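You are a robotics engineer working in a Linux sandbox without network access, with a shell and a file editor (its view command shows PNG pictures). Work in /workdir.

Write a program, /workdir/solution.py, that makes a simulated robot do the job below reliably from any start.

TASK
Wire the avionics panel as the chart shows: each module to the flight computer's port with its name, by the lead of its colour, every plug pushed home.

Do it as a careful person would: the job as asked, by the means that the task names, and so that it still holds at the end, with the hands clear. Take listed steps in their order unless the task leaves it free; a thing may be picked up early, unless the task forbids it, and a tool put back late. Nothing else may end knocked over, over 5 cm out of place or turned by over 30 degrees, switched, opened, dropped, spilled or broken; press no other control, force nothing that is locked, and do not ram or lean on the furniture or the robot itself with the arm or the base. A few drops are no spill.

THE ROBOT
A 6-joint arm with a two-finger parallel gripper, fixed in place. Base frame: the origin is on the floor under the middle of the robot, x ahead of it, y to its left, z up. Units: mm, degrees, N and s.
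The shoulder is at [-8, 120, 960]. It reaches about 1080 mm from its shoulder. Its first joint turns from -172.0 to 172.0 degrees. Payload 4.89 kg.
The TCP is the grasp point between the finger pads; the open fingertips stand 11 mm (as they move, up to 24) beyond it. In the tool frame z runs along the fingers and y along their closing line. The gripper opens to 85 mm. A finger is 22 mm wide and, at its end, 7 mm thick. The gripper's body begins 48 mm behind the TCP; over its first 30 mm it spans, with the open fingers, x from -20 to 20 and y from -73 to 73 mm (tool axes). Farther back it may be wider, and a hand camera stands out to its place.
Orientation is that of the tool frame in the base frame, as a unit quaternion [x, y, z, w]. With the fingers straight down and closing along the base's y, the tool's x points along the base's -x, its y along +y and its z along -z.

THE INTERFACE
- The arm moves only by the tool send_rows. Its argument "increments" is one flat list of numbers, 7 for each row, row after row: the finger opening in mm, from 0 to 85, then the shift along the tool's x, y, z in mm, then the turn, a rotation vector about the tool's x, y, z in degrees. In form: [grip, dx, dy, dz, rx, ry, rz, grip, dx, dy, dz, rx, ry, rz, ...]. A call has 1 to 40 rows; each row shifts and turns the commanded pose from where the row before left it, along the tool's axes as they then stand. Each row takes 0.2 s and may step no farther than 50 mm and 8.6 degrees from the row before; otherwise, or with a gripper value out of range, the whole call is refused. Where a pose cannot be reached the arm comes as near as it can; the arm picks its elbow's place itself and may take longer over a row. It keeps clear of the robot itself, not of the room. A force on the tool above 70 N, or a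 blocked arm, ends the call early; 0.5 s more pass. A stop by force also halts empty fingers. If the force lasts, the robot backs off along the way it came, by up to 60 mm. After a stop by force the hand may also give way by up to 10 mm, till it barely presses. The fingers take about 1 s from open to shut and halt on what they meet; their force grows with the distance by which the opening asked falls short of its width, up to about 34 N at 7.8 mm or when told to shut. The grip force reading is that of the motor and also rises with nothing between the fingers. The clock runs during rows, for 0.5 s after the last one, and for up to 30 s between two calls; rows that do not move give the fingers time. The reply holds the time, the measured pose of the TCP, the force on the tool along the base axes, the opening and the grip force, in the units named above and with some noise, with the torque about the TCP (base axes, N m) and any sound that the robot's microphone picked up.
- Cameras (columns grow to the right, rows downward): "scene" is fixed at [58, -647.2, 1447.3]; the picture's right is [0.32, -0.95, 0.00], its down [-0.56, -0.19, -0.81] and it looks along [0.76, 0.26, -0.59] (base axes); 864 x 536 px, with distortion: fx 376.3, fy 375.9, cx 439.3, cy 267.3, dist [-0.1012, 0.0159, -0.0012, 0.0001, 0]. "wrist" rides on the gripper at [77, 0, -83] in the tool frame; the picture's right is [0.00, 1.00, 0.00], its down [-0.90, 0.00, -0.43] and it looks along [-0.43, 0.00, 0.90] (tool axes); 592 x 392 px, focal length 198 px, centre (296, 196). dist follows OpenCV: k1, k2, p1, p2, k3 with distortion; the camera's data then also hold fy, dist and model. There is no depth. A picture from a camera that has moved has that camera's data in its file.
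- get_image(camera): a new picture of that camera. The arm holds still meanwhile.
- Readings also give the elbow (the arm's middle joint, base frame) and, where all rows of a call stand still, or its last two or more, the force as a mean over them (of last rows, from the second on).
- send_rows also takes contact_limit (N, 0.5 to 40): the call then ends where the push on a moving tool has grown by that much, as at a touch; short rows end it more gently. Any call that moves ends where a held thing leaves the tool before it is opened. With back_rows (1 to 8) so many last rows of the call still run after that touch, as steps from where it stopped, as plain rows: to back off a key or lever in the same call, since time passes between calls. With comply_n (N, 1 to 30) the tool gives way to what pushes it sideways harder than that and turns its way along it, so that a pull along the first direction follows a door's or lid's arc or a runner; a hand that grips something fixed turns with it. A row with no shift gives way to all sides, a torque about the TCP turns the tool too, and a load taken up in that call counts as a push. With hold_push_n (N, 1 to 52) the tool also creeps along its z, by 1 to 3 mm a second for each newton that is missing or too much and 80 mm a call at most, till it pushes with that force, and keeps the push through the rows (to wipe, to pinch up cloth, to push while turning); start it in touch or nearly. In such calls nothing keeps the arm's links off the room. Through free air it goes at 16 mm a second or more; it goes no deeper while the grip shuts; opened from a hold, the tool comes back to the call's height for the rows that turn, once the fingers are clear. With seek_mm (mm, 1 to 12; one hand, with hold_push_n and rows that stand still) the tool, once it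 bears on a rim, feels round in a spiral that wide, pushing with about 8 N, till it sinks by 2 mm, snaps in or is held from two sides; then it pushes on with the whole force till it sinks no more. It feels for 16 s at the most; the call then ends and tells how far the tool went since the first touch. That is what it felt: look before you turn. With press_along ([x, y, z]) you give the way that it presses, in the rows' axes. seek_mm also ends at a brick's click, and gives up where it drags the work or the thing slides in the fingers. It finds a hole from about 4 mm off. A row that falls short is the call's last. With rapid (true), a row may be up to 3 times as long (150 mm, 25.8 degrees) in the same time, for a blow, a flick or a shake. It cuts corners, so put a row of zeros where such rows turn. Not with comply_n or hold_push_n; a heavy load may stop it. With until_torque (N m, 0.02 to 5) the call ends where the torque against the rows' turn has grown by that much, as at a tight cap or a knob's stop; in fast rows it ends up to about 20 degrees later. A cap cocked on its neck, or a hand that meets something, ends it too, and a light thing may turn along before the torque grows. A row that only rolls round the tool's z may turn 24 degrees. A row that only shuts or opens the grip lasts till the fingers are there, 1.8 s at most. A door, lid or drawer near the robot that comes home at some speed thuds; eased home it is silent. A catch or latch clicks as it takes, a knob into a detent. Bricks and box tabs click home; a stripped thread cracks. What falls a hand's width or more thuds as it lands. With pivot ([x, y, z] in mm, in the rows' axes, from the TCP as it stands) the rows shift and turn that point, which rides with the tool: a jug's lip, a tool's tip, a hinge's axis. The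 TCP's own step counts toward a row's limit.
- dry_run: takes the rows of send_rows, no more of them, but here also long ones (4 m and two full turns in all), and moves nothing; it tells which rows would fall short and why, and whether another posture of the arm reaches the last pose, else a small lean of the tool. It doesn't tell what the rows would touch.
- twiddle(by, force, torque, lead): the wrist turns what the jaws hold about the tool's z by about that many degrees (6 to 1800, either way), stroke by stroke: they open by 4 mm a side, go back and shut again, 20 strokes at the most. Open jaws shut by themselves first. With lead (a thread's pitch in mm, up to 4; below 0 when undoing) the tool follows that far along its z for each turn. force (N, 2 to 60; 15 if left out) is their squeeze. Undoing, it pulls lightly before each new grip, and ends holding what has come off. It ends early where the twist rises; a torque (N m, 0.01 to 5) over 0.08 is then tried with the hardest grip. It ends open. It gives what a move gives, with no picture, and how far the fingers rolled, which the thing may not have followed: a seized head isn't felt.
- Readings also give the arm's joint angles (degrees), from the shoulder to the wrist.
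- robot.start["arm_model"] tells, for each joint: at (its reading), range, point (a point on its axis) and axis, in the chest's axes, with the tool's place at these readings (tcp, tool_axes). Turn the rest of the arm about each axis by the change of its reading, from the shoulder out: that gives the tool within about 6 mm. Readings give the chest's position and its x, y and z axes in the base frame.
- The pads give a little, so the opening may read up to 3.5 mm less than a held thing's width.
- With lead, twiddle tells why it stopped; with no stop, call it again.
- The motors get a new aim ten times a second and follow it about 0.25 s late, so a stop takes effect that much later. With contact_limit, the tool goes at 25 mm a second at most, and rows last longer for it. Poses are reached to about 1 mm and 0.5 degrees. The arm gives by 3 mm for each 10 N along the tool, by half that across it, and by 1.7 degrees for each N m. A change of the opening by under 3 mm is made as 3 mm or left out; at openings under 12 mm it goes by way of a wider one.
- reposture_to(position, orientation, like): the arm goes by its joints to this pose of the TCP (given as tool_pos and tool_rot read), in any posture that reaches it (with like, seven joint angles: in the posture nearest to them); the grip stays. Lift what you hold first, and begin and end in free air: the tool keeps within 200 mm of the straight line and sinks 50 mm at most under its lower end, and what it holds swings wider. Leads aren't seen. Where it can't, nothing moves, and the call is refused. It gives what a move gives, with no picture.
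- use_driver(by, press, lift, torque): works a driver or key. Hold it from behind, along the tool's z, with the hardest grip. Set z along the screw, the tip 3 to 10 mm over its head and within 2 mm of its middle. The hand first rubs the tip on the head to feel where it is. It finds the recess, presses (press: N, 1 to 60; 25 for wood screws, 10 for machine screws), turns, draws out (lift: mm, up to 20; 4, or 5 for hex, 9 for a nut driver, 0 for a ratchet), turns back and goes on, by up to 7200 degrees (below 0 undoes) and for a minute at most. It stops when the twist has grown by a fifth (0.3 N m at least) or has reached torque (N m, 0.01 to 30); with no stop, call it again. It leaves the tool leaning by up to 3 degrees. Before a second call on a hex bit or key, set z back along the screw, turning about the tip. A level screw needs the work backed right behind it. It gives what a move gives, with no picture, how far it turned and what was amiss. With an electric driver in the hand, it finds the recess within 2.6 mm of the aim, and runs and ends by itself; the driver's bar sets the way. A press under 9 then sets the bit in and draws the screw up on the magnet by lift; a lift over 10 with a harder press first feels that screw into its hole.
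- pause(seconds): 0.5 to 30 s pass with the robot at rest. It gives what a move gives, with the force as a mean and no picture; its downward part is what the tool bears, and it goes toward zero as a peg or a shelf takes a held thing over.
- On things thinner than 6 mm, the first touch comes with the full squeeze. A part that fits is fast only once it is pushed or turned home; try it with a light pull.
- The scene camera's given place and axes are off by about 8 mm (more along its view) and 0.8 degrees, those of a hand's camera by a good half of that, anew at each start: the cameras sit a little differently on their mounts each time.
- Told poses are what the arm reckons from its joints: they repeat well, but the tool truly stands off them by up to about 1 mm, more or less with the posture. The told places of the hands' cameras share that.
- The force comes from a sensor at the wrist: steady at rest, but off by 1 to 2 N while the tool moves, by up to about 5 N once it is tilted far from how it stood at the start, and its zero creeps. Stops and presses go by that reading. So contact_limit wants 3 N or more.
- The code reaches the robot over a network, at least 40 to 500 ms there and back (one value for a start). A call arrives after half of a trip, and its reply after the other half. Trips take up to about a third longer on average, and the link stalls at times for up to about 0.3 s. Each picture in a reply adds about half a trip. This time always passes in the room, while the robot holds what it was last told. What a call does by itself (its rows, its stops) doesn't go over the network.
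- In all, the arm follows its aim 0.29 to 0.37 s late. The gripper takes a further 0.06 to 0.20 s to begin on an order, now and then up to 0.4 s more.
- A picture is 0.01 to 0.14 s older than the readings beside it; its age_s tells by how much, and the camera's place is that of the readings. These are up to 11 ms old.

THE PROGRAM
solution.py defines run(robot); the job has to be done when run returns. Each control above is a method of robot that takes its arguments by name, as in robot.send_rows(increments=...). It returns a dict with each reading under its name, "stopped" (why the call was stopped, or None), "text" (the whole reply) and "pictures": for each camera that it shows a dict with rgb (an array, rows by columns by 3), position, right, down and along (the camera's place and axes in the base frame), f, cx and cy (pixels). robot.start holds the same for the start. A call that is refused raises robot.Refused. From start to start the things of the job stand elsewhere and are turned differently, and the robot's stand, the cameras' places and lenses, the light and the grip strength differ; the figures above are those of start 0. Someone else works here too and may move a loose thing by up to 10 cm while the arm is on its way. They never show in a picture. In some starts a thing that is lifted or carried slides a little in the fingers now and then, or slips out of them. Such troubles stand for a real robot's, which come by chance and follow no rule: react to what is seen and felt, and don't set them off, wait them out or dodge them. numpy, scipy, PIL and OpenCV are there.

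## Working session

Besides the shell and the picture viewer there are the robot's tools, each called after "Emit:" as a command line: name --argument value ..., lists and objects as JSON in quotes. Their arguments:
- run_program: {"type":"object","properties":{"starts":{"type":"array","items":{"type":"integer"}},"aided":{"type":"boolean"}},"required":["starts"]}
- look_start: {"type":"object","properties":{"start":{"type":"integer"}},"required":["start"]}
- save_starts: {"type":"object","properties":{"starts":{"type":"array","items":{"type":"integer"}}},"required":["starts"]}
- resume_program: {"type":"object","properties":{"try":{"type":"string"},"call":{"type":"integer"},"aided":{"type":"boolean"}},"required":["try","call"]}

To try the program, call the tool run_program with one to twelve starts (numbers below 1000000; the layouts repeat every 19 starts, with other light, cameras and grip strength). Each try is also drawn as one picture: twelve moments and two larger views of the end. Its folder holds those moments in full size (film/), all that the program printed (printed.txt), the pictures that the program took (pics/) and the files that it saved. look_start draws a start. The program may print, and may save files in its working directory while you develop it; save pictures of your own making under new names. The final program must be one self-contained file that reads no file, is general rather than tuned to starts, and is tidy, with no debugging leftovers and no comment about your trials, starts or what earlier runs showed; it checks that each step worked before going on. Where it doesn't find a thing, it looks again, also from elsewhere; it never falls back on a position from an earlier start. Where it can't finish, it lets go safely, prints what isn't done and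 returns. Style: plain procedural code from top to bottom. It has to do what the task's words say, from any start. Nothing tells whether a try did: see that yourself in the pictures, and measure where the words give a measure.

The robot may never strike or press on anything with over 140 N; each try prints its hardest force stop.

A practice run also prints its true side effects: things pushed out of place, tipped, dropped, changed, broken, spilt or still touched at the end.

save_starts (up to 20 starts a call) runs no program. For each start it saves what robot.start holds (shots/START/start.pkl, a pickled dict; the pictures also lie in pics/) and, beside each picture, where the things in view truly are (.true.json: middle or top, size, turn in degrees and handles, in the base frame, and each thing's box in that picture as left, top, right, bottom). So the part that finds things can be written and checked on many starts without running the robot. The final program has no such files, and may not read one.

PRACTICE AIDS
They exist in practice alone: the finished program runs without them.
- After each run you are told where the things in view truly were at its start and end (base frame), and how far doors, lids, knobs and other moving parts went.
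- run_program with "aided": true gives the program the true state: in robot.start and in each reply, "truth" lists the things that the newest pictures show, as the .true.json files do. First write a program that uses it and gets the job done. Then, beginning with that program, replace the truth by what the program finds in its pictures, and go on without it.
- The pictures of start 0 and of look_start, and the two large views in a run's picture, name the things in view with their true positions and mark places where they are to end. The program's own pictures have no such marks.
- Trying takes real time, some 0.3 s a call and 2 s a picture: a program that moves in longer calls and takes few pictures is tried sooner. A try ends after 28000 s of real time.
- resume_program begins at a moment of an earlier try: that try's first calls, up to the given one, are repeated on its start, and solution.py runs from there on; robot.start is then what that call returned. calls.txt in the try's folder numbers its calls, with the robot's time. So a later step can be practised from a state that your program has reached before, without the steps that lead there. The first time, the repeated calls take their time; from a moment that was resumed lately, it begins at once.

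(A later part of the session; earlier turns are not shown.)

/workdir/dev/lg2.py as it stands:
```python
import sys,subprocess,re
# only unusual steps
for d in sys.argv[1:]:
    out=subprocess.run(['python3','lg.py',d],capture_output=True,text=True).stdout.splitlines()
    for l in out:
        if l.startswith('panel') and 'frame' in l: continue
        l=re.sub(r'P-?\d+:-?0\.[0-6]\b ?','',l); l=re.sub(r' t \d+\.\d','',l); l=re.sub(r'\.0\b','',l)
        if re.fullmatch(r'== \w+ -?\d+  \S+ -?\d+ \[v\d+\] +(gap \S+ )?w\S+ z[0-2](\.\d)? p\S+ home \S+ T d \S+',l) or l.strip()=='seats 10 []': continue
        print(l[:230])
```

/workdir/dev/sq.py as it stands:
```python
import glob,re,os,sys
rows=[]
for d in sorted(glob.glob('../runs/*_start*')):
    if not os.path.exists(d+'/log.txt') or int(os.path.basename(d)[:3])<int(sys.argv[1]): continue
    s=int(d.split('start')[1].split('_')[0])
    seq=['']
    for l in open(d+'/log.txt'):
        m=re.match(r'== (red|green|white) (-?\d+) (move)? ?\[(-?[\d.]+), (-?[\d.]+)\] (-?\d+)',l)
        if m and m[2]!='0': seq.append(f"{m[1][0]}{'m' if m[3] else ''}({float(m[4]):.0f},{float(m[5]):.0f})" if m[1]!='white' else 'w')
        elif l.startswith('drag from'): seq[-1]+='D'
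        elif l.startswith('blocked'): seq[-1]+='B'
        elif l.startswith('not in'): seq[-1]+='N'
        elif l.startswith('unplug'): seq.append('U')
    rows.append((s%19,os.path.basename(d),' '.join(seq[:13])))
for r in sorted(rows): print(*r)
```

Emit:
run_program --starts '[5012,5013,5014,5015,5016,5017,5018,5019,5021,5026,5029,5032]'

```text
start 5012: the program ran to its end; ended at 1048 s after 497 calls; force stops 0; side effects: none; picture: runs/043_start5012/film.png
truly, at the start (base frame, mm): blue lead middle [696.0, 345.0, 743.0]; blue plug middle [823.0, 329.0, 745.0], turned -110.0 degrees; blue plug middle [804.0, 277.0, 745.0], turned -110.0 degrees; yellow lead middle [705.0, 174.0, 743.0]; yellow plug middle [827.0, 215.0, 745.0], turned -84.0 degrees; yellow plug middle [833.0, 160.0, 745.0], turned -84.0 degrees; green lead middle [687.0, -124.0, 743.0]; green plug middle [814.0, -94.0, 746.0], turned -89.0 degrees; green plug middle [814.0, -150.0, 746.0], turned -89.0 degrees; white lead middle [684.0, -270.0, 743.0]; white plug middle [798.0, -213.0, 745.0], turned -76.0 degrees; white plug middle [812.0, -267.0, 745.0], turned -76.0 degrees; red lead middle [669.0, 29.0, 743.0]; red plug middle [794.0, 80.0, 746.0], turned -86.0 degrees; red plug middle [800.0, -5.0, 746.0], turned -86.0 degrees
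truly, at the end (base frame, mm): blue lead middle [752.0, 213.0, 760.0]; blue plug middle [869.0, 305.0, 774.0], turned -90.0 degrees; blue plug middle [869.0, 125.0, 774.0], turned -90.0 degrees; yellow lead middle [746.0, 192.0, 757.0]; yellow plug middle [869.0, 229.0, 774.0], turned -90.0 degrees; yellow plug middle [869.0, 161.0, 774.0], turned -90.0 degrees; green lead middle [747.0, -24.0, 756.0]; green plug middle [872.0, 16.0, 774.0], turned -90.0 degrees; green plug middle [872.0, -52.0, 774.0], turned -90.0 degrees; white lead middle [752.0, -39.0, 759.0]; white plug middle [869.0, 52.0, 774.0], turned -90.0 degrees; white plug middle [870.0, -128.0, 774.0], turned -90.0 degrees; red lead middle [765.0, -57.0, 760.0]; red plug middle [870.0, 88.0, 774.0], turned -90.0 degrees; red plug middle [870.0, -204.0, 774.0], turned -90.0 degrees; wiring chart middle [1098.0, 91.0, 873.0], turned -97.0 degrees
All five leads are wired and all ten plugs are home.
real 1070 cpu 95

start 5013: the program ran to its end; ended at 994 s after 517 calls; force stops 0; side effects: none; picture: runs/043_start5013/film.png
truly, at the start (base frame, mm): blue lead middle [670.0, 443.0, 743.0]; blue plug middle [793.0, 409.0, 745.0], turned -118.0 degrees; blue plug middle [767.0, 360.0, 745.0], turned -118.0 degrees; yellow lead middle [600.0, 264.0, 743.0]; yellow plug middle [726.0, 285.0, 745.0], turned -93.0 degrees; yellow plug middle [723.0, 229.0, 745.0], turned -93.0 degrees; green lead middle [578.0, -33.0, 743.0]; green plug middle [704.0, -4.0, 746.0], turned -88.0 degrees; green plug middle [704.0, -57.0, 746.0], turned -84.0 degrees; white lead middle [680.0, -102.0, 743.0]; white plug middle [807.0, -121.0, 745.0], turned -111.0 degrees; white plug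 middle [787.0, -173.0, 745.0], turned -112.0 degrees; red lead middle [648.0, 149.0, 743.0]; red plug middle [783.0, 153.0, 746.0], turned -107.0 degrees; red plug middle [759.0, 71.0, 746.0], turned -107.0 degrees
truly, at the end (base frame, mm): blue lead middle [702.0, 263.0, 760.0]; blue plug middle [819.0, 354.0, 774.0], turned -90.0 degrees; blue plug middle [819.0, 174.0, 774.0], turned -90.0 degrees; yellow lead middle [696.0, 242.0, 757.0]; yellow plug middle [819.0, 279.0, 774.0], turned -90.0 degrees; yellow plug middle [819.0, 211.0, 774.0], turned -90.0 degrees; green lead middle [702.0, 44.0, 759.0]; green plug middle [821.0, 66.0, 774.0], turned -90.0 degrees; green plug middle [822.0, -2.0, 774.0], turned -90.0 degrees; white lead middle [704.0, 2.0, 760.0]; white plug middle [819.0, 102.0, 774.0], turned -90.0 degrees; white plug middle [820.0, -78.0, 774.0], turned -90.0 degrees; red lead middle [716.0, -5.0, 758.0]; red plug middle [820.0, 138.0, 774.0], turned -90.0 degrees; red plug middle [820.0, -154.0, 774.0], turned -90.0 degrees; wiring chart middle [1038.0, 171.0, 873.0], turned -92.0 degrees
All five leads are wired and all ten plugs are home.
real 1150 cpu 107

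start 5014: the program ran to its end; ended at 952 s after 497 calls; force stops 0; side effects: none; picture: runs/043_start5014/film.png
truly, at the start (base frame, mm): blue lead middle [774.0, 349.0, 743.0]; blue plug middle [895.0, 390.0, 745.0], turned -84.0 degrees; blue plug middle [901.0, 334.0, 745.0], turned -84.0 degrees; yellow lead middle [729.0, 198.0, 743.0]; yellow plug middle [856.0, 211.0, 745.0], turned -96.0 degrees; yellow plug middle [850.0, 156.0, 745.0], turned -96.0 degrees; green lead middle [674.0, -53.0, 743.0]; green plug middle [802.0, -26.0, 746.0], turned -91.0 degrees; green plug middle [801.0, -82.0, 746.0], turned -91.0 degrees; white lead middle [660.0, -200.0, 743.0]; white plug middle [773.0, -139.0, 745.0], turned -74.0 degrees; white plug middle [788.0, -193.0, 745.0], turned -74.0 degrees; red lead middle [770.0, 90.0, 743.0]; red plug middle [905.0, 106.0, 746.0], turned -102.0 degrees; red plug middle [887.0, 22.0, 746.0], turned -102.0 degrees
truly, at the end (base frame, mm): blue lead middle [802.0, 213.0, 760.0]; blue plug middle [919.0, 304.0, 774.0], turned -90.0 degrees; blue plug middle [920.0, 124.0, 774.0], turned -90.0 degrees; yellow lead middle [796.0, 191.0, 757.0]; yellow plug middle [920.0, 228.0, 774.0], turned -90.0 degrees; yellow plug middle [920.0, 160.0, 774.0], turned -90.0 degrees; green lead middle [797.0, -24.0, 756.0]; green plug middle [922.0, 16.0, 774.0], turned -90.0 degrees; green plug middle [922.0, -52.0, 774.0], turned -90.0 degrees; white lead middle [802.0, -39.0, 759.0]; white plug middle [920.0, 52.0, 774.0], turned -90.0 degrees; white plug middle [920.0, -128.0, 774.0], turned -90.0 degrees; red lead middle [815.0, -57.0, 760.0]; red plug middle [920.0, 88.0, 774.0], turned -90.0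 degrees; red plug middle [920.0, -204.0, 774.0], turned -90.0 degrees; wiring chart middle [1166.0, 103.0, 873.0], turned -90.0 degrees
All five leads are wired and all ten plugs are home.
real 1041 cpu 97

start 5015: the program ran to its end; ended at 968 s after 458 calls; force stops 0; side effects: none; picture: runs/043_start5015/film.png
truly, at the start (base frame, mm): blue lead middle [597.0, 349.0, 743.0]; blue plug middle [724.0, 360.0, 745.0], turned -98.0 degrees; blue plug middle [716.0, 304.0, 745.0], turned -98.0 degrees; yellow lead middle [676.0, 199.0, 744.0]; yellow plug middle [788.0, 260.0, 745.0], turned -73.0 degrees; yellow plug middle [804.0, 207.0, 745.0], turned -76.0 degrees; green lead middle [623.0, -151.0, 743.0]; green plug middle [733.0, -82.0, 746.0], turned -70.0 degrees; green plug middle [752.0, -134.0, 746.0], turned -70.0 degrees; white lead middle [664.0, -296.0, 743.0]; white plug middle [757.0, -209.0, 745.0], turned -60.0 degrees; white plug middle [786.0, -257.0, 745.0], turned -60.0 degrees; red lead middle [602.0, 125.0, 743.0]; red plug middle [728.0, 101.0, 746.0], turned -120.0 degrees; red plug middle [701.0, 26.0, 746.0], turned -119.0 degrees
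truly, at the end (base frame, mm): blue lead middle [703.0, 213.0, 757.0]; blue plug middle [820.0, 304.0, 774.0], turned -90.0 degrees; blue plug middle [820.0, 124.0, 774.0], turned -90.0 degrees; yellow lead middle [719.0, 141.0, 758.0]; yellow plug middle [820.0, 228.0, 774.0], turned -90.0 degrees; yellow plug middle [820.0, 160.0, 774.0], turned -90.0 degrees; green lead middle [697.0, -22.0, 755.0]; green plug middle [822.0, 16.0, 774.0], turned -90.0 degrees; green plug middle [822.0, -52.0, 774.0], turned -90.0 degrees; white lead middle [702.0, -39.0, 758.0]; white plug middle [820.0, 52.0, 774.0], turned -90.0 degrees; white plug middle [820.0, -128.0, 774.0], turned -90.0 degrees; red lead middle [722.0, -41.0, 758.0]; red plug middle [820.0, 88.0, 774.0], turned -90.0 degrees; red plug middle [820.0, -204.0, 774.0], turned -90.0 degrees; wiring chart middle [1057.0, 101.0, 873.0], turned -97.0 degrees
All five leads are wired and all ten plugs are home.
real 1072 cpu 87

start 5016: the program ran to its end; ended at 961 s after 482 calls; force stops 0; side effects: none; picture: runs/043_start5016/film.png
truly, at the start (base frame, mm): blue lead middle [500.0, 224.0, 742.0]; blue plug middle [625.0, 251.0, 745.0], turned -91.0 degrees; blue plug middle [625.0, 195.0, 745.0], turned -91.0 degrees; yellow lead middle [637.0, 103.0, 743.0]; yellow plug middle [733.0, 188.0, 745.0], turned -61.0 degrees; yellow plug middle [760.0, 140.0, 745.0], turned -61.0 degrees; green lead middle [506.0, -78.0, 743.0]; green plug middle [636.0, -75.0, 746.0], turned -101.0 degrees; green plug middle [625.0, -130.0, 746.0], turned -101.0 degrees; white lead middle [467.0, -257.0, 742.0]; white plug middle [580.0, -195.0, 745.0], turned -74.0 degrees; white plug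 middle [595.0, -249.0, 745.0], turned -74.0 degrees; red lead middle [589.0, -15.0, 743.0]; red plug middle [703.0, 41.0, 746.0], turned -73.0 degrees; red plug middle [728.0, -41.0, 746.0], turned -73.0 degrees
truly, at the end (base frame, mm): blue lead middle [653.0, 163.0, 757.0]; blue plug middle [769.0, 255.0, 774.0], turned -90.0 degrees; blue plug middle [770.0, 74.0, 774.0], turned -90.0 degrees; yellow lead middle [646.0, 148.0, 758.0]; yellow plug middle [769.0, 178.0, 774.0], turned -90.0 degrees; yellow plug middle [769.0, 110.0, 774.0], turned -90.0 degrees; green lead middle [647.0, -75.0, 756.0]; green plug middle [772.0, -33.0, 774.0], turned -90.0 degrees; green plug middle [772.0, -102.0, 774.0], turned -90.0 degrees; white lead middle [652.0, -88.0, 759.0]; white plug middle [770.0, 3.0, 774.0], turned -90.0 degrees; white plug middle [770.0, -178.0, 774.0], turned -90.0 degrees; red lead middle [666.0, -102.0, 759.0]; red plug middle [770.0, 38.0, 774.0], turned -90.0 degrees; red plug middle [770.0, -254.0, 774.0], turned -90.0 degrees; wiring chart middle [974.0, 81.0, 873.0], turned -89.0 degrees
All five leads are wired and all ten plugs are home.
real 1056 cpu 92

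start 5017: the program ran to its end; ended at 944 s after 461 calls; force stops 0; side effects: none; picture: runs/043_start5017/film.png
truly, at the start (base frame, mm): blue lead middle [576.0, 302.0, 743.0]; blue plug middle [701.0, 277.0, 745.0], turned -114.0 degrees; blue plug middle [679.0, 226.0, 745.0], turned -114.0 degrees; yellow lead middle [622.0, 168.0, 742.0]; yellow plug middle [743.0, 219.0, 745.0], turned -91.0 degrees; yellow plug middle [742.0, 163.0, 745.0], turned -91.0 degrees; green lead middle [546.0, -34.0, 743.0]; green plug middle [676.0, -28.0, 746.0], turned -100.0 degrees; green plug middle [666.0, -84.0, 746.0], turned -100.0 degrees; white lead middle [587.0, -254.0, 743.0]; white plug middle [713.0, -230.0, 745.0], turned -92.0 degrees; white plug middle [711.0, -286.0, 745.0], turned -92.0 degrees; red lead middle [628.0, -37.0, 747.0]; red plug middle [753.0, 10.0, 746.0], turned -90.0 degrees; red plug middle [754.0, -76.0, 746.0], turned -90.0 degrees
truly, at the end (base frame, mm): blue lead middle [652.0, 163.0, 759.0]; blue plug middle [769.0, 254.0, 774.0], turned -90.0 degrees; blue plug middle [770.0, 74.0, 774.0], turned -90.0 degrees; yellow lead middle [651.0, 117.0, 757.0]; yellow plug middle [770.0, 178.0, 774.0], turned -90.0 degrees; yellow plug middle [770.0, 110.0, 774.0], turned -90.0 degrees; green lead middle [647.0, -66.0, 755.0]; green plug middle [772.0, -34.0, 774.0], turned -90.0 degrees; green plug middle [772.0, -102.0, 774.0], turned -90.0 degrees; white lead middle [652.0, -86.0, 759.0]; white plug middle [770.0, 2.0, 774.0], turned -90.0 degrees; white plug middle [770.0, -178.0, 774.0], turned -90.0 degrees; red lead middle [665.0, -107.0, 762.0]; red plug middle [770.0, 38.0, 774.0], turned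 -90.0 degrees; red plug middle [770.0, -254.0, 774.0], turned -90.0 degrees; wiring chart middle [994.0, -67.0, 873.0], turned -97.0 degrees
All five leads are wired and all ten plugs are home.
real 1041 cpu 87

start 5018: the program ran to its end; ended at 1251 s after 528 calls; force stops 0; side effects: none; picture: runs/043_start5018/film.png
truly, at the start (base frame, mm): blue lead middle [733.0, 334.0, 743.0]; blue plug middle [834.0, 412.0, 745.0], turned -65.0 degrees; blue plug middle [858.0, 361.0, 745.0], turned -65.0 degrees; yellow lead middle [614.0, 249.0, 743.0]; yellow plug middle [739.0, 276.0, 745.0], turned -87.0 degrees; yellow plug middle [738.0, 221.0, 745.0], turned -90.0 degrees; green lead middle [668.0, 26.0, 743.0]; green plug middle [796.0, 52.0, 746.0], turned -91.0 degrees; green plug middle [795.0, -4.0, 746.0], turned -91.0 degrees; white lead middle [706.0, -191.0, 743.0]; white plug middle [815.0, -125.0, 745.0], turned -72.0 degrees; white plug middle [833.0, -178.0, 745.0], turned -72.0 degrees; red lead middle [684.0, 152.0, 743.0]; red plug middle [816.0, 180.0, 746.0], turned -96.0 degrees; red plug middle [806.0, 95.0, 746.0], turned -96.0 degrees
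truly, at the end (base frame, mm): blue lead middle [752.0, 313.0, 760.0]; blue plug middle [869.0, 405.0, 774.0], turned -90.0 degrees; blue plug middle [869.0, 224.0, 774.0], turned -90.0 degrees; yellow lead middle [746.0, 291.0, 756.0]; yellow plug middle [869.0, 329.0, 774.0], turned -90.0 degrees; yellow plug middle [869.0, 261.0, 774.0], turned -90.0 degrees; green lead middle [747.0, 76.0, 756.0]; green plug middle [871.0, 116.0, 774.0], turned -90.0 degrees; green plug middle [871.0, 48.0, 774.0], turned -90.0 degrees; white lead middle [752.0, 61.0, 759.0]; white plug middle [869.0, 153.0, 774.0], turned -90.0 degrees; white plug middle [870.0, -28.0, 774.0], turned -90.0 degrees; red lead middle [765.0, 43.0, 760.0]; red plug middle [870.0, 188.0, 774.0], turned -90.0 degrees; red plug middle [870.0, -104.0, 774.0], turned -90.0 degrees; wiring chart middle [1100.0, 183.0, 873.0], turned -98.0 degrees
All five leads are wired and all ten plugs are home.
real 1200 cpu 112

start 5019: the program ran to its end; ended at 856 s after 460 calls; force stops 0; side effects: none; picture: runs/043_start5019/film.png
truly, at the start (base frame, mm): blue lead middle [635.0, 353.0, 743.0]; blue plug middle [763.0, 340.0, 745.0], turned -109.0 degrees; blue plug middle [745.0, 287.0, 745.0], turned -109.0 degrees; yellow lead middle [717.0, 253.0, 743.0]; yellow plug middle [847.0, 266.0, 745.0], turned -103.0 degrees; yellow plug middle [835.0, 211.0, 745.0], turned -103.0 degrees; green lead middle [674.0, -137.0, 743.0]; green plug middle [793.0, -98.0, 746.0], turned -76.0 degrees; green plug middle [806.0, -152.0, 746.0], turned -76.0 degrees; white lead middle [596.0, -203.0, 742.0]; white plug middle [720.0, -169.0, 745.0], turned -87.0 degrees; white plug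 middle [723.0, -225.0, 745.0], turned -87.0 degrees; red lead middle [689.0, 63.0, 743.0]; red plug middle [824.0, 62.0, 746.0], turned -109.0 degrees; red plug middle [796.0, -19.0, 746.0], turned -109.0 degrees
truly, at the end (base frame, mm): blue lead middle [752.0, 213.0, 759.0]; blue plug middle [870.0, 304.0, 774.0], turned -90.0 degrees; blue plug middle [870.0, 124.0, 774.0], turned -90.0 degrees; yellow lead middle [748.0, 179.0, 757.0]; yellow plug middle [870.0, 228.0, 774.0], turned -90.0 degrees; yellow plug middle [870.0, 160.0, 774.0], turned -90.0 degrees; green lead middle [747.0, -11.0, 756.0]; green plug middle [871.0, 16.0, 774.0], turned -90.0 degrees; green plug middle [872.0, -52.0, 774.0], turned -90.0 degrees; white lead middle [752.0, -38.0, 758.0]; white plug middle [870.0, 52.0, 774.0], turned -90.0 degrees; white plug middle [869.0, -128.0, 774.0], turned -90.0 degrees; red lead middle [765.0, -57.0, 759.0]; red plug middle [870.0, 88.0, 774.0], turned -90.0 degrees; red plug middle [870.0, -204.0, 774.0], turned -90.0 degrees; wiring chart middle [1115.0, 117.0, 873.0], turned -86.0 degrees
All five leads are wired and all ten plugs are home.
real 966 cpu 85

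start 5021: the program ran to its end; ended at 1153 s after 556 calls; force stops 0; side effects: none; picture: runs/043_start5021/film.png
truly, at the start (base frame, mm): blue lead middle [479.0, 400.0, 742.0]; blue plug middle [606.0, 390.0, 745.0], turned -107.0 degrees; blue plug middle [590.0, 336.0, 745.0], turned -107.0 degrees; yellow lead middle [606.0, 292.0, 743.0]; yellow plug middle [735.0, 288.0, 745.0], turned -107.0 degrees; yellow plug middle [719.0, 235.0, 745.0], turned -107.0 degrees; green lead middle [611.0, 30.0, 745.0]; green plug middle [743.0, 10.0, 746.0], turned -109.0 degrees; green plug middle [718.0, -31.0, 746.0], turned -104.0 degrees; white lead middle [518.0, 12.0, 743.0]; white plug middle [646.0, 13.0, 745.0], turned -105.0 degrees; white plug middle [634.0, -43.0, 745.0], turned -102.0 degrees; red lead middle [565.0, 114.0, 745.0]; red plug middle [680.0, 185.0, 746.0], turned -75.0 degrees; red plug middle [699.0, 100.0, 746.0], turned -78.0 degrees
truly, at the end (base frame, mm): blue lead middle [667.0, 311.0, 763.0]; blue plug middle [769.0, 225.0, 774.0], turned -90.0 degrees; blue plug middle [769.0, 405.0, 774.0], turned -90.0 degrees; yellow lead middle [649.0, 313.0, 756.0]; yellow plug middle [769.0, 329.0, 774.0], turned -90.0 degrees; yellow plug middle [769.0, 261.0, 774.0], turned -90.0 degrees; green lead middle [647.0, 75.0, 755.0]; green plug middle [771.0, 116.0, 774.0], turned -90.0 degrees; green plug middle [772.0, 49.0, 774.0], turned -90.0 degrees; white lead middle [652.0, 60.0, 758.0]; white plug middle [769.0, 153.0, 774.0], turned -90.0 degrees; white plug middle [770.0, -28.0, 774.0], turned -90.0 degrees; red lead middle [665.0, 44.0, 761.0]; red plug middle [770.0, 188.0, 774.0], turned -90.0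 degrees; red plug middle [770.0, -104.0, 774.0], turned -90.0 degrees; wiring chart middle [999.0, 54.0, 873.0], turned -93.0 degrees
All five leads are wired and all ten plugs are home.
real 1224 cpu 123

start 5026: the program ran to its end; ended at 992 s after 489 calls; force stops 0; side effects: none; picture: runs/043_start5026/film.png
truly, at the start (base frame, mm): blue lead middle [780.0, 406.0, 743.0]; blue plug middle [904.0, 376.0, 745.0], turned -116.0 degrees; blue plug middle [879.0, 326.0, 745.0], turned -116.0 degrees; yellow lead middle [710.0, 180.0, 744.0]; yellow plug middle [838.0, 208.0, 745.0], turned -85.0 degrees; yellow plug middle [830.0, 159.0, 745.0], turned -86.0 degrees; green lead middle [710.0, -137.0, 744.0]; green plug middle [813.0, -56.0, 746.0], turned -64.0 degrees; green plug middle [835.0, -107.0, 746.0], turned -63.0 degrees; white lead middle [666.0, -157.0, 744.0]; white plug middle [800.0, -176.0, 745.0], turned -106.0 degrees; white plug middle [766.0, -227.0, 745.0], turned -109.0 degrees; red lead middle [769.0, 100.0, 743.0]; red plug middle [904.0, 110.0, 746.0], turned -103.0 degrees; red plug middle [883.0, 26.0, 746.0], turned -105.0 degrees
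truly, at the end (base frame, mm): blue lead middle [802.0, 213.0, 760.0]; blue plug middle [919.0, 305.0, 774.0], turned -90.0 degrees; blue plug middle [919.0, 125.0, 774.0], turned -90.0 degrees; yellow lead middle [796.0, 192.0, 756.0]; yellow plug middle [919.0, 229.0, 774.0], turned -90.0 degrees; yellow plug middle [919.0, 161.0, 774.0], turned -90.0 degrees; green lead middle [797.0, -24.0, 756.0]; green plug middle [922.0, 17.0, 774.0], turned -90.0 degrees; green plug middle [922.0, -51.0, 774.0], turned -90.0 degrees; white lead middle [802.0, -38.0, 758.0]; white plug middle [919.0, 53.0, 774.0], turned -90.0 degrees; white plug middle [920.0, -128.0, 774.0], turned -90.0 degrees; red lead middle [815.0, -57.0, 759.0]; red plug middle [920.0, 88.0, 774.0], turned -90.0 degrees; red plug middle [920.0, -204.0, 774.0], turned -90.0 degrees; wiring chart middle [1136.0, 133.0, 873.0], turned -95.0 degrees
All five leads are wired and all ten plugs are home.
real 1074 cpu 91

start 5029: the program ran to its end; ended at 1021 s after 459 calls; force stops 0; side effects: none; picture: runs/043_start5029/film.png
truly, at the start (base frame, mm): blue lead middle [684.0, 450.0, 743.0]; blue plug middle [805.0, 410.0, 745.0], turned -121.0 degrees; blue plug middle [776.0, 362.0, 745.0], turned -121.0 degrees; yellow lead middle [667.0, 243.0, 743.0]; yellow plug middle [785.0, 291.0, 745.0], turned -80.0 degrees; yellow plug middle [795.0, 236.0, 745.0], turned -80.0 degrees; green lead middle [673.0, -35.0, 744.0]; green plug middle [786.0, 21.0, 746.0], turned -78.0 degrees; green plug middle [805.0, -29.0, 746.0], turned -77.0 degrees; white lead middle [605.0, -187.0, 743.0]; white plug middle [715.0, -120.0, 745.0], turned -71.0 degrees; white plug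 middle [733.0, -173.0, 745.0], turned -71.0 degrees; red lead middle [665.0, 50.0, 744.0]; red plug middle [766.0, 150.0, 746.0], turned -62.0 degrees; red plug middle [789.0, 72.0, 746.0], turned -59.0 degrees
truly, at the end (base frame, mm): blue lead middle [752.0, 263.0, 760.0]; blue plug middle [869.0, 355.0, 774.0], turned -90.0 degrees; blue plug middle [869.0, 175.0, 774.0], turned -90.0 degrees; yellow lead middle [746.0, 241.0, 756.0]; yellow plug middle [869.0, 279.0, 774.0], turned -90.0 degrees; yellow plug middle [869.0, 210.0, 774.0], turned -90.0 degrees; green lead middle [751.0, 24.0, 763.0]; green plug middle [871.0, 67.0, 774.0], turned -90.0 degrees; green plug middle [872.0, -2.0, 774.0], turned -90.0 degrees; white lead middle [751.0, 12.0, 774.0]; white plug middle [869.0, 102.0, 774.0], turned -90.0 degrees; white plug middle [870.0, -78.0, 774.0], turned -90.0 degrees; red lead middle [766.0, -8.0, 758.0]; red plug middle [870.0, 138.0, 774.0], turned -90.0 degrees; red plug middle [870.0, -154.0, 774.0], turned -90.0 degrees; wiring chart middle [1099.0, 53.0, 873.0], turned -83.0 degrees
All five leads are wired and all ten plugs are home.
real 1081 cpu 86

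start 5032: the program ran to its end; ended at 1005 s after 478 calls; force stops 0; side effects: none; picture: runs/043_start5032/film.png
truly, at the start (base frame, mm): blue lead middle [670.0, 443.0, 743.0]; blue plug middle [793.0, 409.0, 745.0], turned -118.0 degrees; blue plug middle [767.0, 360.0, 745.0], turned -118.0 degrees; yellow lead middle [600.0, 264.0, 743.0]; yellow plug middle [726.0, 285.0, 745.0], turned -93.0 degrees; yellow plug middle [723.0, 229.0, 745.0], turned -93.0 degrees; green lead middle [578.0, -33.0, 743.0]; green plug middle [704.0, -4.0, 746.0], turned -88.0 degrees; green plug middle [704.0, -57.0, 746.0], turned -84.0 degrees; white lead middle [680.0, -102.0, 743.0]; white plug middle [807.0, -121.0, 745.0], turned -111.0 degrees; white plug middle [787.0, -173.0, 745.0], turned -112.0 degrees; red lead middle [648.0, 149.0, 743.0]; red plug middle [783.0, 153.0, 746.0], turned -107.0 degrees; red plug middle [759.0, 71.0, 746.0], turned -107.0 degrees
truly, at the end (base frame, mm): blue lead middle [702.0, 263.0, 760.0]; blue plug middle [819.0, 355.0, 774.0], turned -90.0 degrees; blue plug middle [819.0, 174.0, 774.0], turned -90.0 degrees; yellow lead middle [696.0, 242.0, 757.0]; yellow plug middle [819.0, 279.0, 774.0], turned -90.0 degrees; yellow plug middle [819.0, 210.0, 774.0], turned -90.0 degrees; green lead middle [708.0, 61.0, 757.0]; green plug middle [822.0, 66.0, 774.0], turned -90.0 degrees; green plug middle [822.0, -2.0, 774.0], turned -90.0 degrees; white lead middle [704.0, 12.0, 758.0]; white plug middle [819.0, 102.0, 774.0], turned -90.0 degrees; white plug middle [820.0, -78.0, 774.0], turned -90.0 degrees; red lead middle [715.0, -8.0, 760.0]; red plug middle [820.0, 138.0, 774.0], turned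 -90.0 degrees; red plug middle [820.0, -154.0, 774.0], turned -90.0 degrees; wiring chart middle [1038.0, 171.0, 873.0], turned -92.0 degrees
All five leads are wired and all ten plugs are home.
real 1075 cpu 91
```

```bash
cd /workdir/dev; python3 sq.py 43
```

```text
0 043_start5016  rm(-37,-45) g(-149,-113) g(-151,-179) w w r(-65,-107)
1 043_start5017  r(-33,-51) g(-111,-65) g(-117,-123) w w
2 043_start5018  g(-61,-69)B g(-59,-69)D g(-59,-69)B g(-59,-69)D g(-61,-71) g(-57,-135) w w r(-121,-115)
3 043_start5019  g(-89,-153) g(-69,-205) w w r(-87,-107)
5 043_start5021 BDBDBD g(-43,-177) g(-63,-221) w w r(-43,-103)
10 043_start5026  g(-157,-91)N g(-79,-69) g(-89,-121) w w r(-43,-111)
13 043_start5029  r(-77,-67) g(-87,-111) g(-91,-157) w w
15 043_start5012  rm(-91,-159) g(-61,-217) g(-59,-269) w w r(-65,-107) r(-59,-111)
16 043_start5013  g(-133,-165) g(-137,-233) w wD w w r(-57,-93)B r(-55,-93)D r(-123,-102)
16 043_start5032  r(-75,-67) g(-123,-97) g(-107,-173) w w
17 043_start5014  rm(-45,-66) g(-145,-151) g(-137,-207) w w r(-65,-105)
18 043_start5015  g(-63,-225) g(-37,-275) w w r(-119,-115)
```

```bash
cd /workdir/dev; python3 lg2.py ../runs/043_start5012 ../runs/043_start5021 ../runs/043_start5026 ../runs/043_start5013 ../runs/043_start5018| cut -c1-210; grep -h "heard" ../runs/043_*/log.txt
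```

```text
# ../runs/043_start5012
== red -292 move [-91,-159] -20 [v38]  w12.8 z2.1
== green -72  [-61,-217] -10 [v41]  w16 z2.3 p1.6>8.2 home 11.2 F home 11.6 T d 0.2
== red -292  [-65,-107] -20 [v53]  w12.8 z2.1 carry failed 0
seats 10 [(-72, [-2.8, -2.2], -2), (-140, [-2.8, -1.5], -2)] 
seats 10 [(-72, [-2.8, -1.5], -2)]
# ../runs/043_start5021
== blue 36 move [-169,92] -20 [v26] approach [-3.4,-9.4,0] T T w17.2 z5.7
== blue 36  [-115,184] 0 [v35] approach [0.7,-10,0] T T blocked stop 13.5
== blue 36  [-117,182] 0 [v38] drag from 1.5 [-164.9,179.7] drag 3.2 [-0.4,-0,2.3] way [-38,-5]
== blue 36  [-155,180] 0 [v41] approach [-0.7,10,0] T T blocked stop 14.1
== blue 36  [-155,180] 0 [v44] drag from 11.5 [-139.6,190.5]
== blue 36  [-155,180] 0 [v48] approach [14.7,-9,0] T T blocked stop 13.7
== blue 36  [-155,180] 0 [v51] drag from 1.8 [-203,176.9] drag 3.2 [1.4,0.5,2.5] way [-36,-1]
== blue 36  [-171,208] 30 [v54] approach [4.4,-9,0] F T w17.2 z2.3 p2.1>5.1 home 9 T d -0.1
== white -36  [-93,-165] -20 [v66] approach [0,0,0] T T w16.8 z3.8 p3.3>4.7 home 9.1 T d -0.2
seats 10 [(-72, [-2.8, -1.5], -4)]
# ../runs/043_start5026
== green -72  [-157,-91] 40 [v38]  w15.9 z4.9 not in 15.9
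== green -72  [-79,-69] 0 [v41]  w15.9 z4.3 p-0.4>3.8 home 5.6 F home 7.7 F home 13 T d 0.7
seats 10 [(-72, [-2.8, -2.2], -4)] P-36:0.9 P-140:0.8 P-216:0.7 
# ../runs/043_start5013
== yellow 72  [-129,24] -20 [v23] approach [-3.4,-9.4,0] T T w16.8 z3.8 p1.3>4.6 home 8.9 T d -0.1
== green -140  [-137,-233] -30 [v41] approach [-5,-8.7,0] T T w16 z5.6 p2>8.4 home 13 T d -0.6
== white -36  [-19,-257] -50 [v44] gap 2.6 w0 z4.7
== white -36  [-17,-255] -60 [v47] drag from 1.4 [-34.9,-223.8] drag 2.8 [-0.2,-0.1,2.3] way [-40,0]
== red -292  [-57,-93] -10 [v56]  blocked stop 24.4
== red -292  [-55,-93] -10 [v59] drag from 4.8 [-90.5,-82.1] drag 2.4 [0.1,0.5,5.7] way [-71.2,-19.2]
== red -292  [-123,-102] -20 [v62] approach [-10.9,-30.1,0] T T w12.7 z4.7 p4>5.1 home 9.3 T d -0.6
seats 10 [(-36, [-2, -2.2], 12), (-72, [-2.8, -2.2], -4), (-140, [-2.8, 0], -4)] P-36:3.3 P-72:1.1 P-140:1.1 
# ../runs/043_start5018
== yellow 140 move [-145,88] 0 [v26] approach [0.7,-10,0] T T w16.7 z6.1
== yellow 72  [-139,28] -20 [v29] approach [4.1,9.1,0] T T w16.7 z2.1 p1.4>4.6 home 8.8 T d 0.5
== green -72  [-61,-69] 10 [v41] approach [-1.7,9.8,0] T T blocked None 13
== green -72  [-59,-69] 10 [v44] drag from 13.3 [-94.5,-75.2]
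== green -72  [-59,-69] 10 [v47] approach [-1.7,9.8,0] T T blocked None 13.1
== green -72  [-59,-69] 10 [v50] drag from 5.4 [-111.8,-90.5] drag 2.7 [0.4,1.3,6.5] way [-49,-15]
== green -72  [-61,-71] 10 [v54] approach [1,-9.9,0] F T w16 z2.6 p1.8>9 home 13.1 T d 0.5
seats 10 [(-72, [-2.8, -2.2], -4)] P0:0.9 
```

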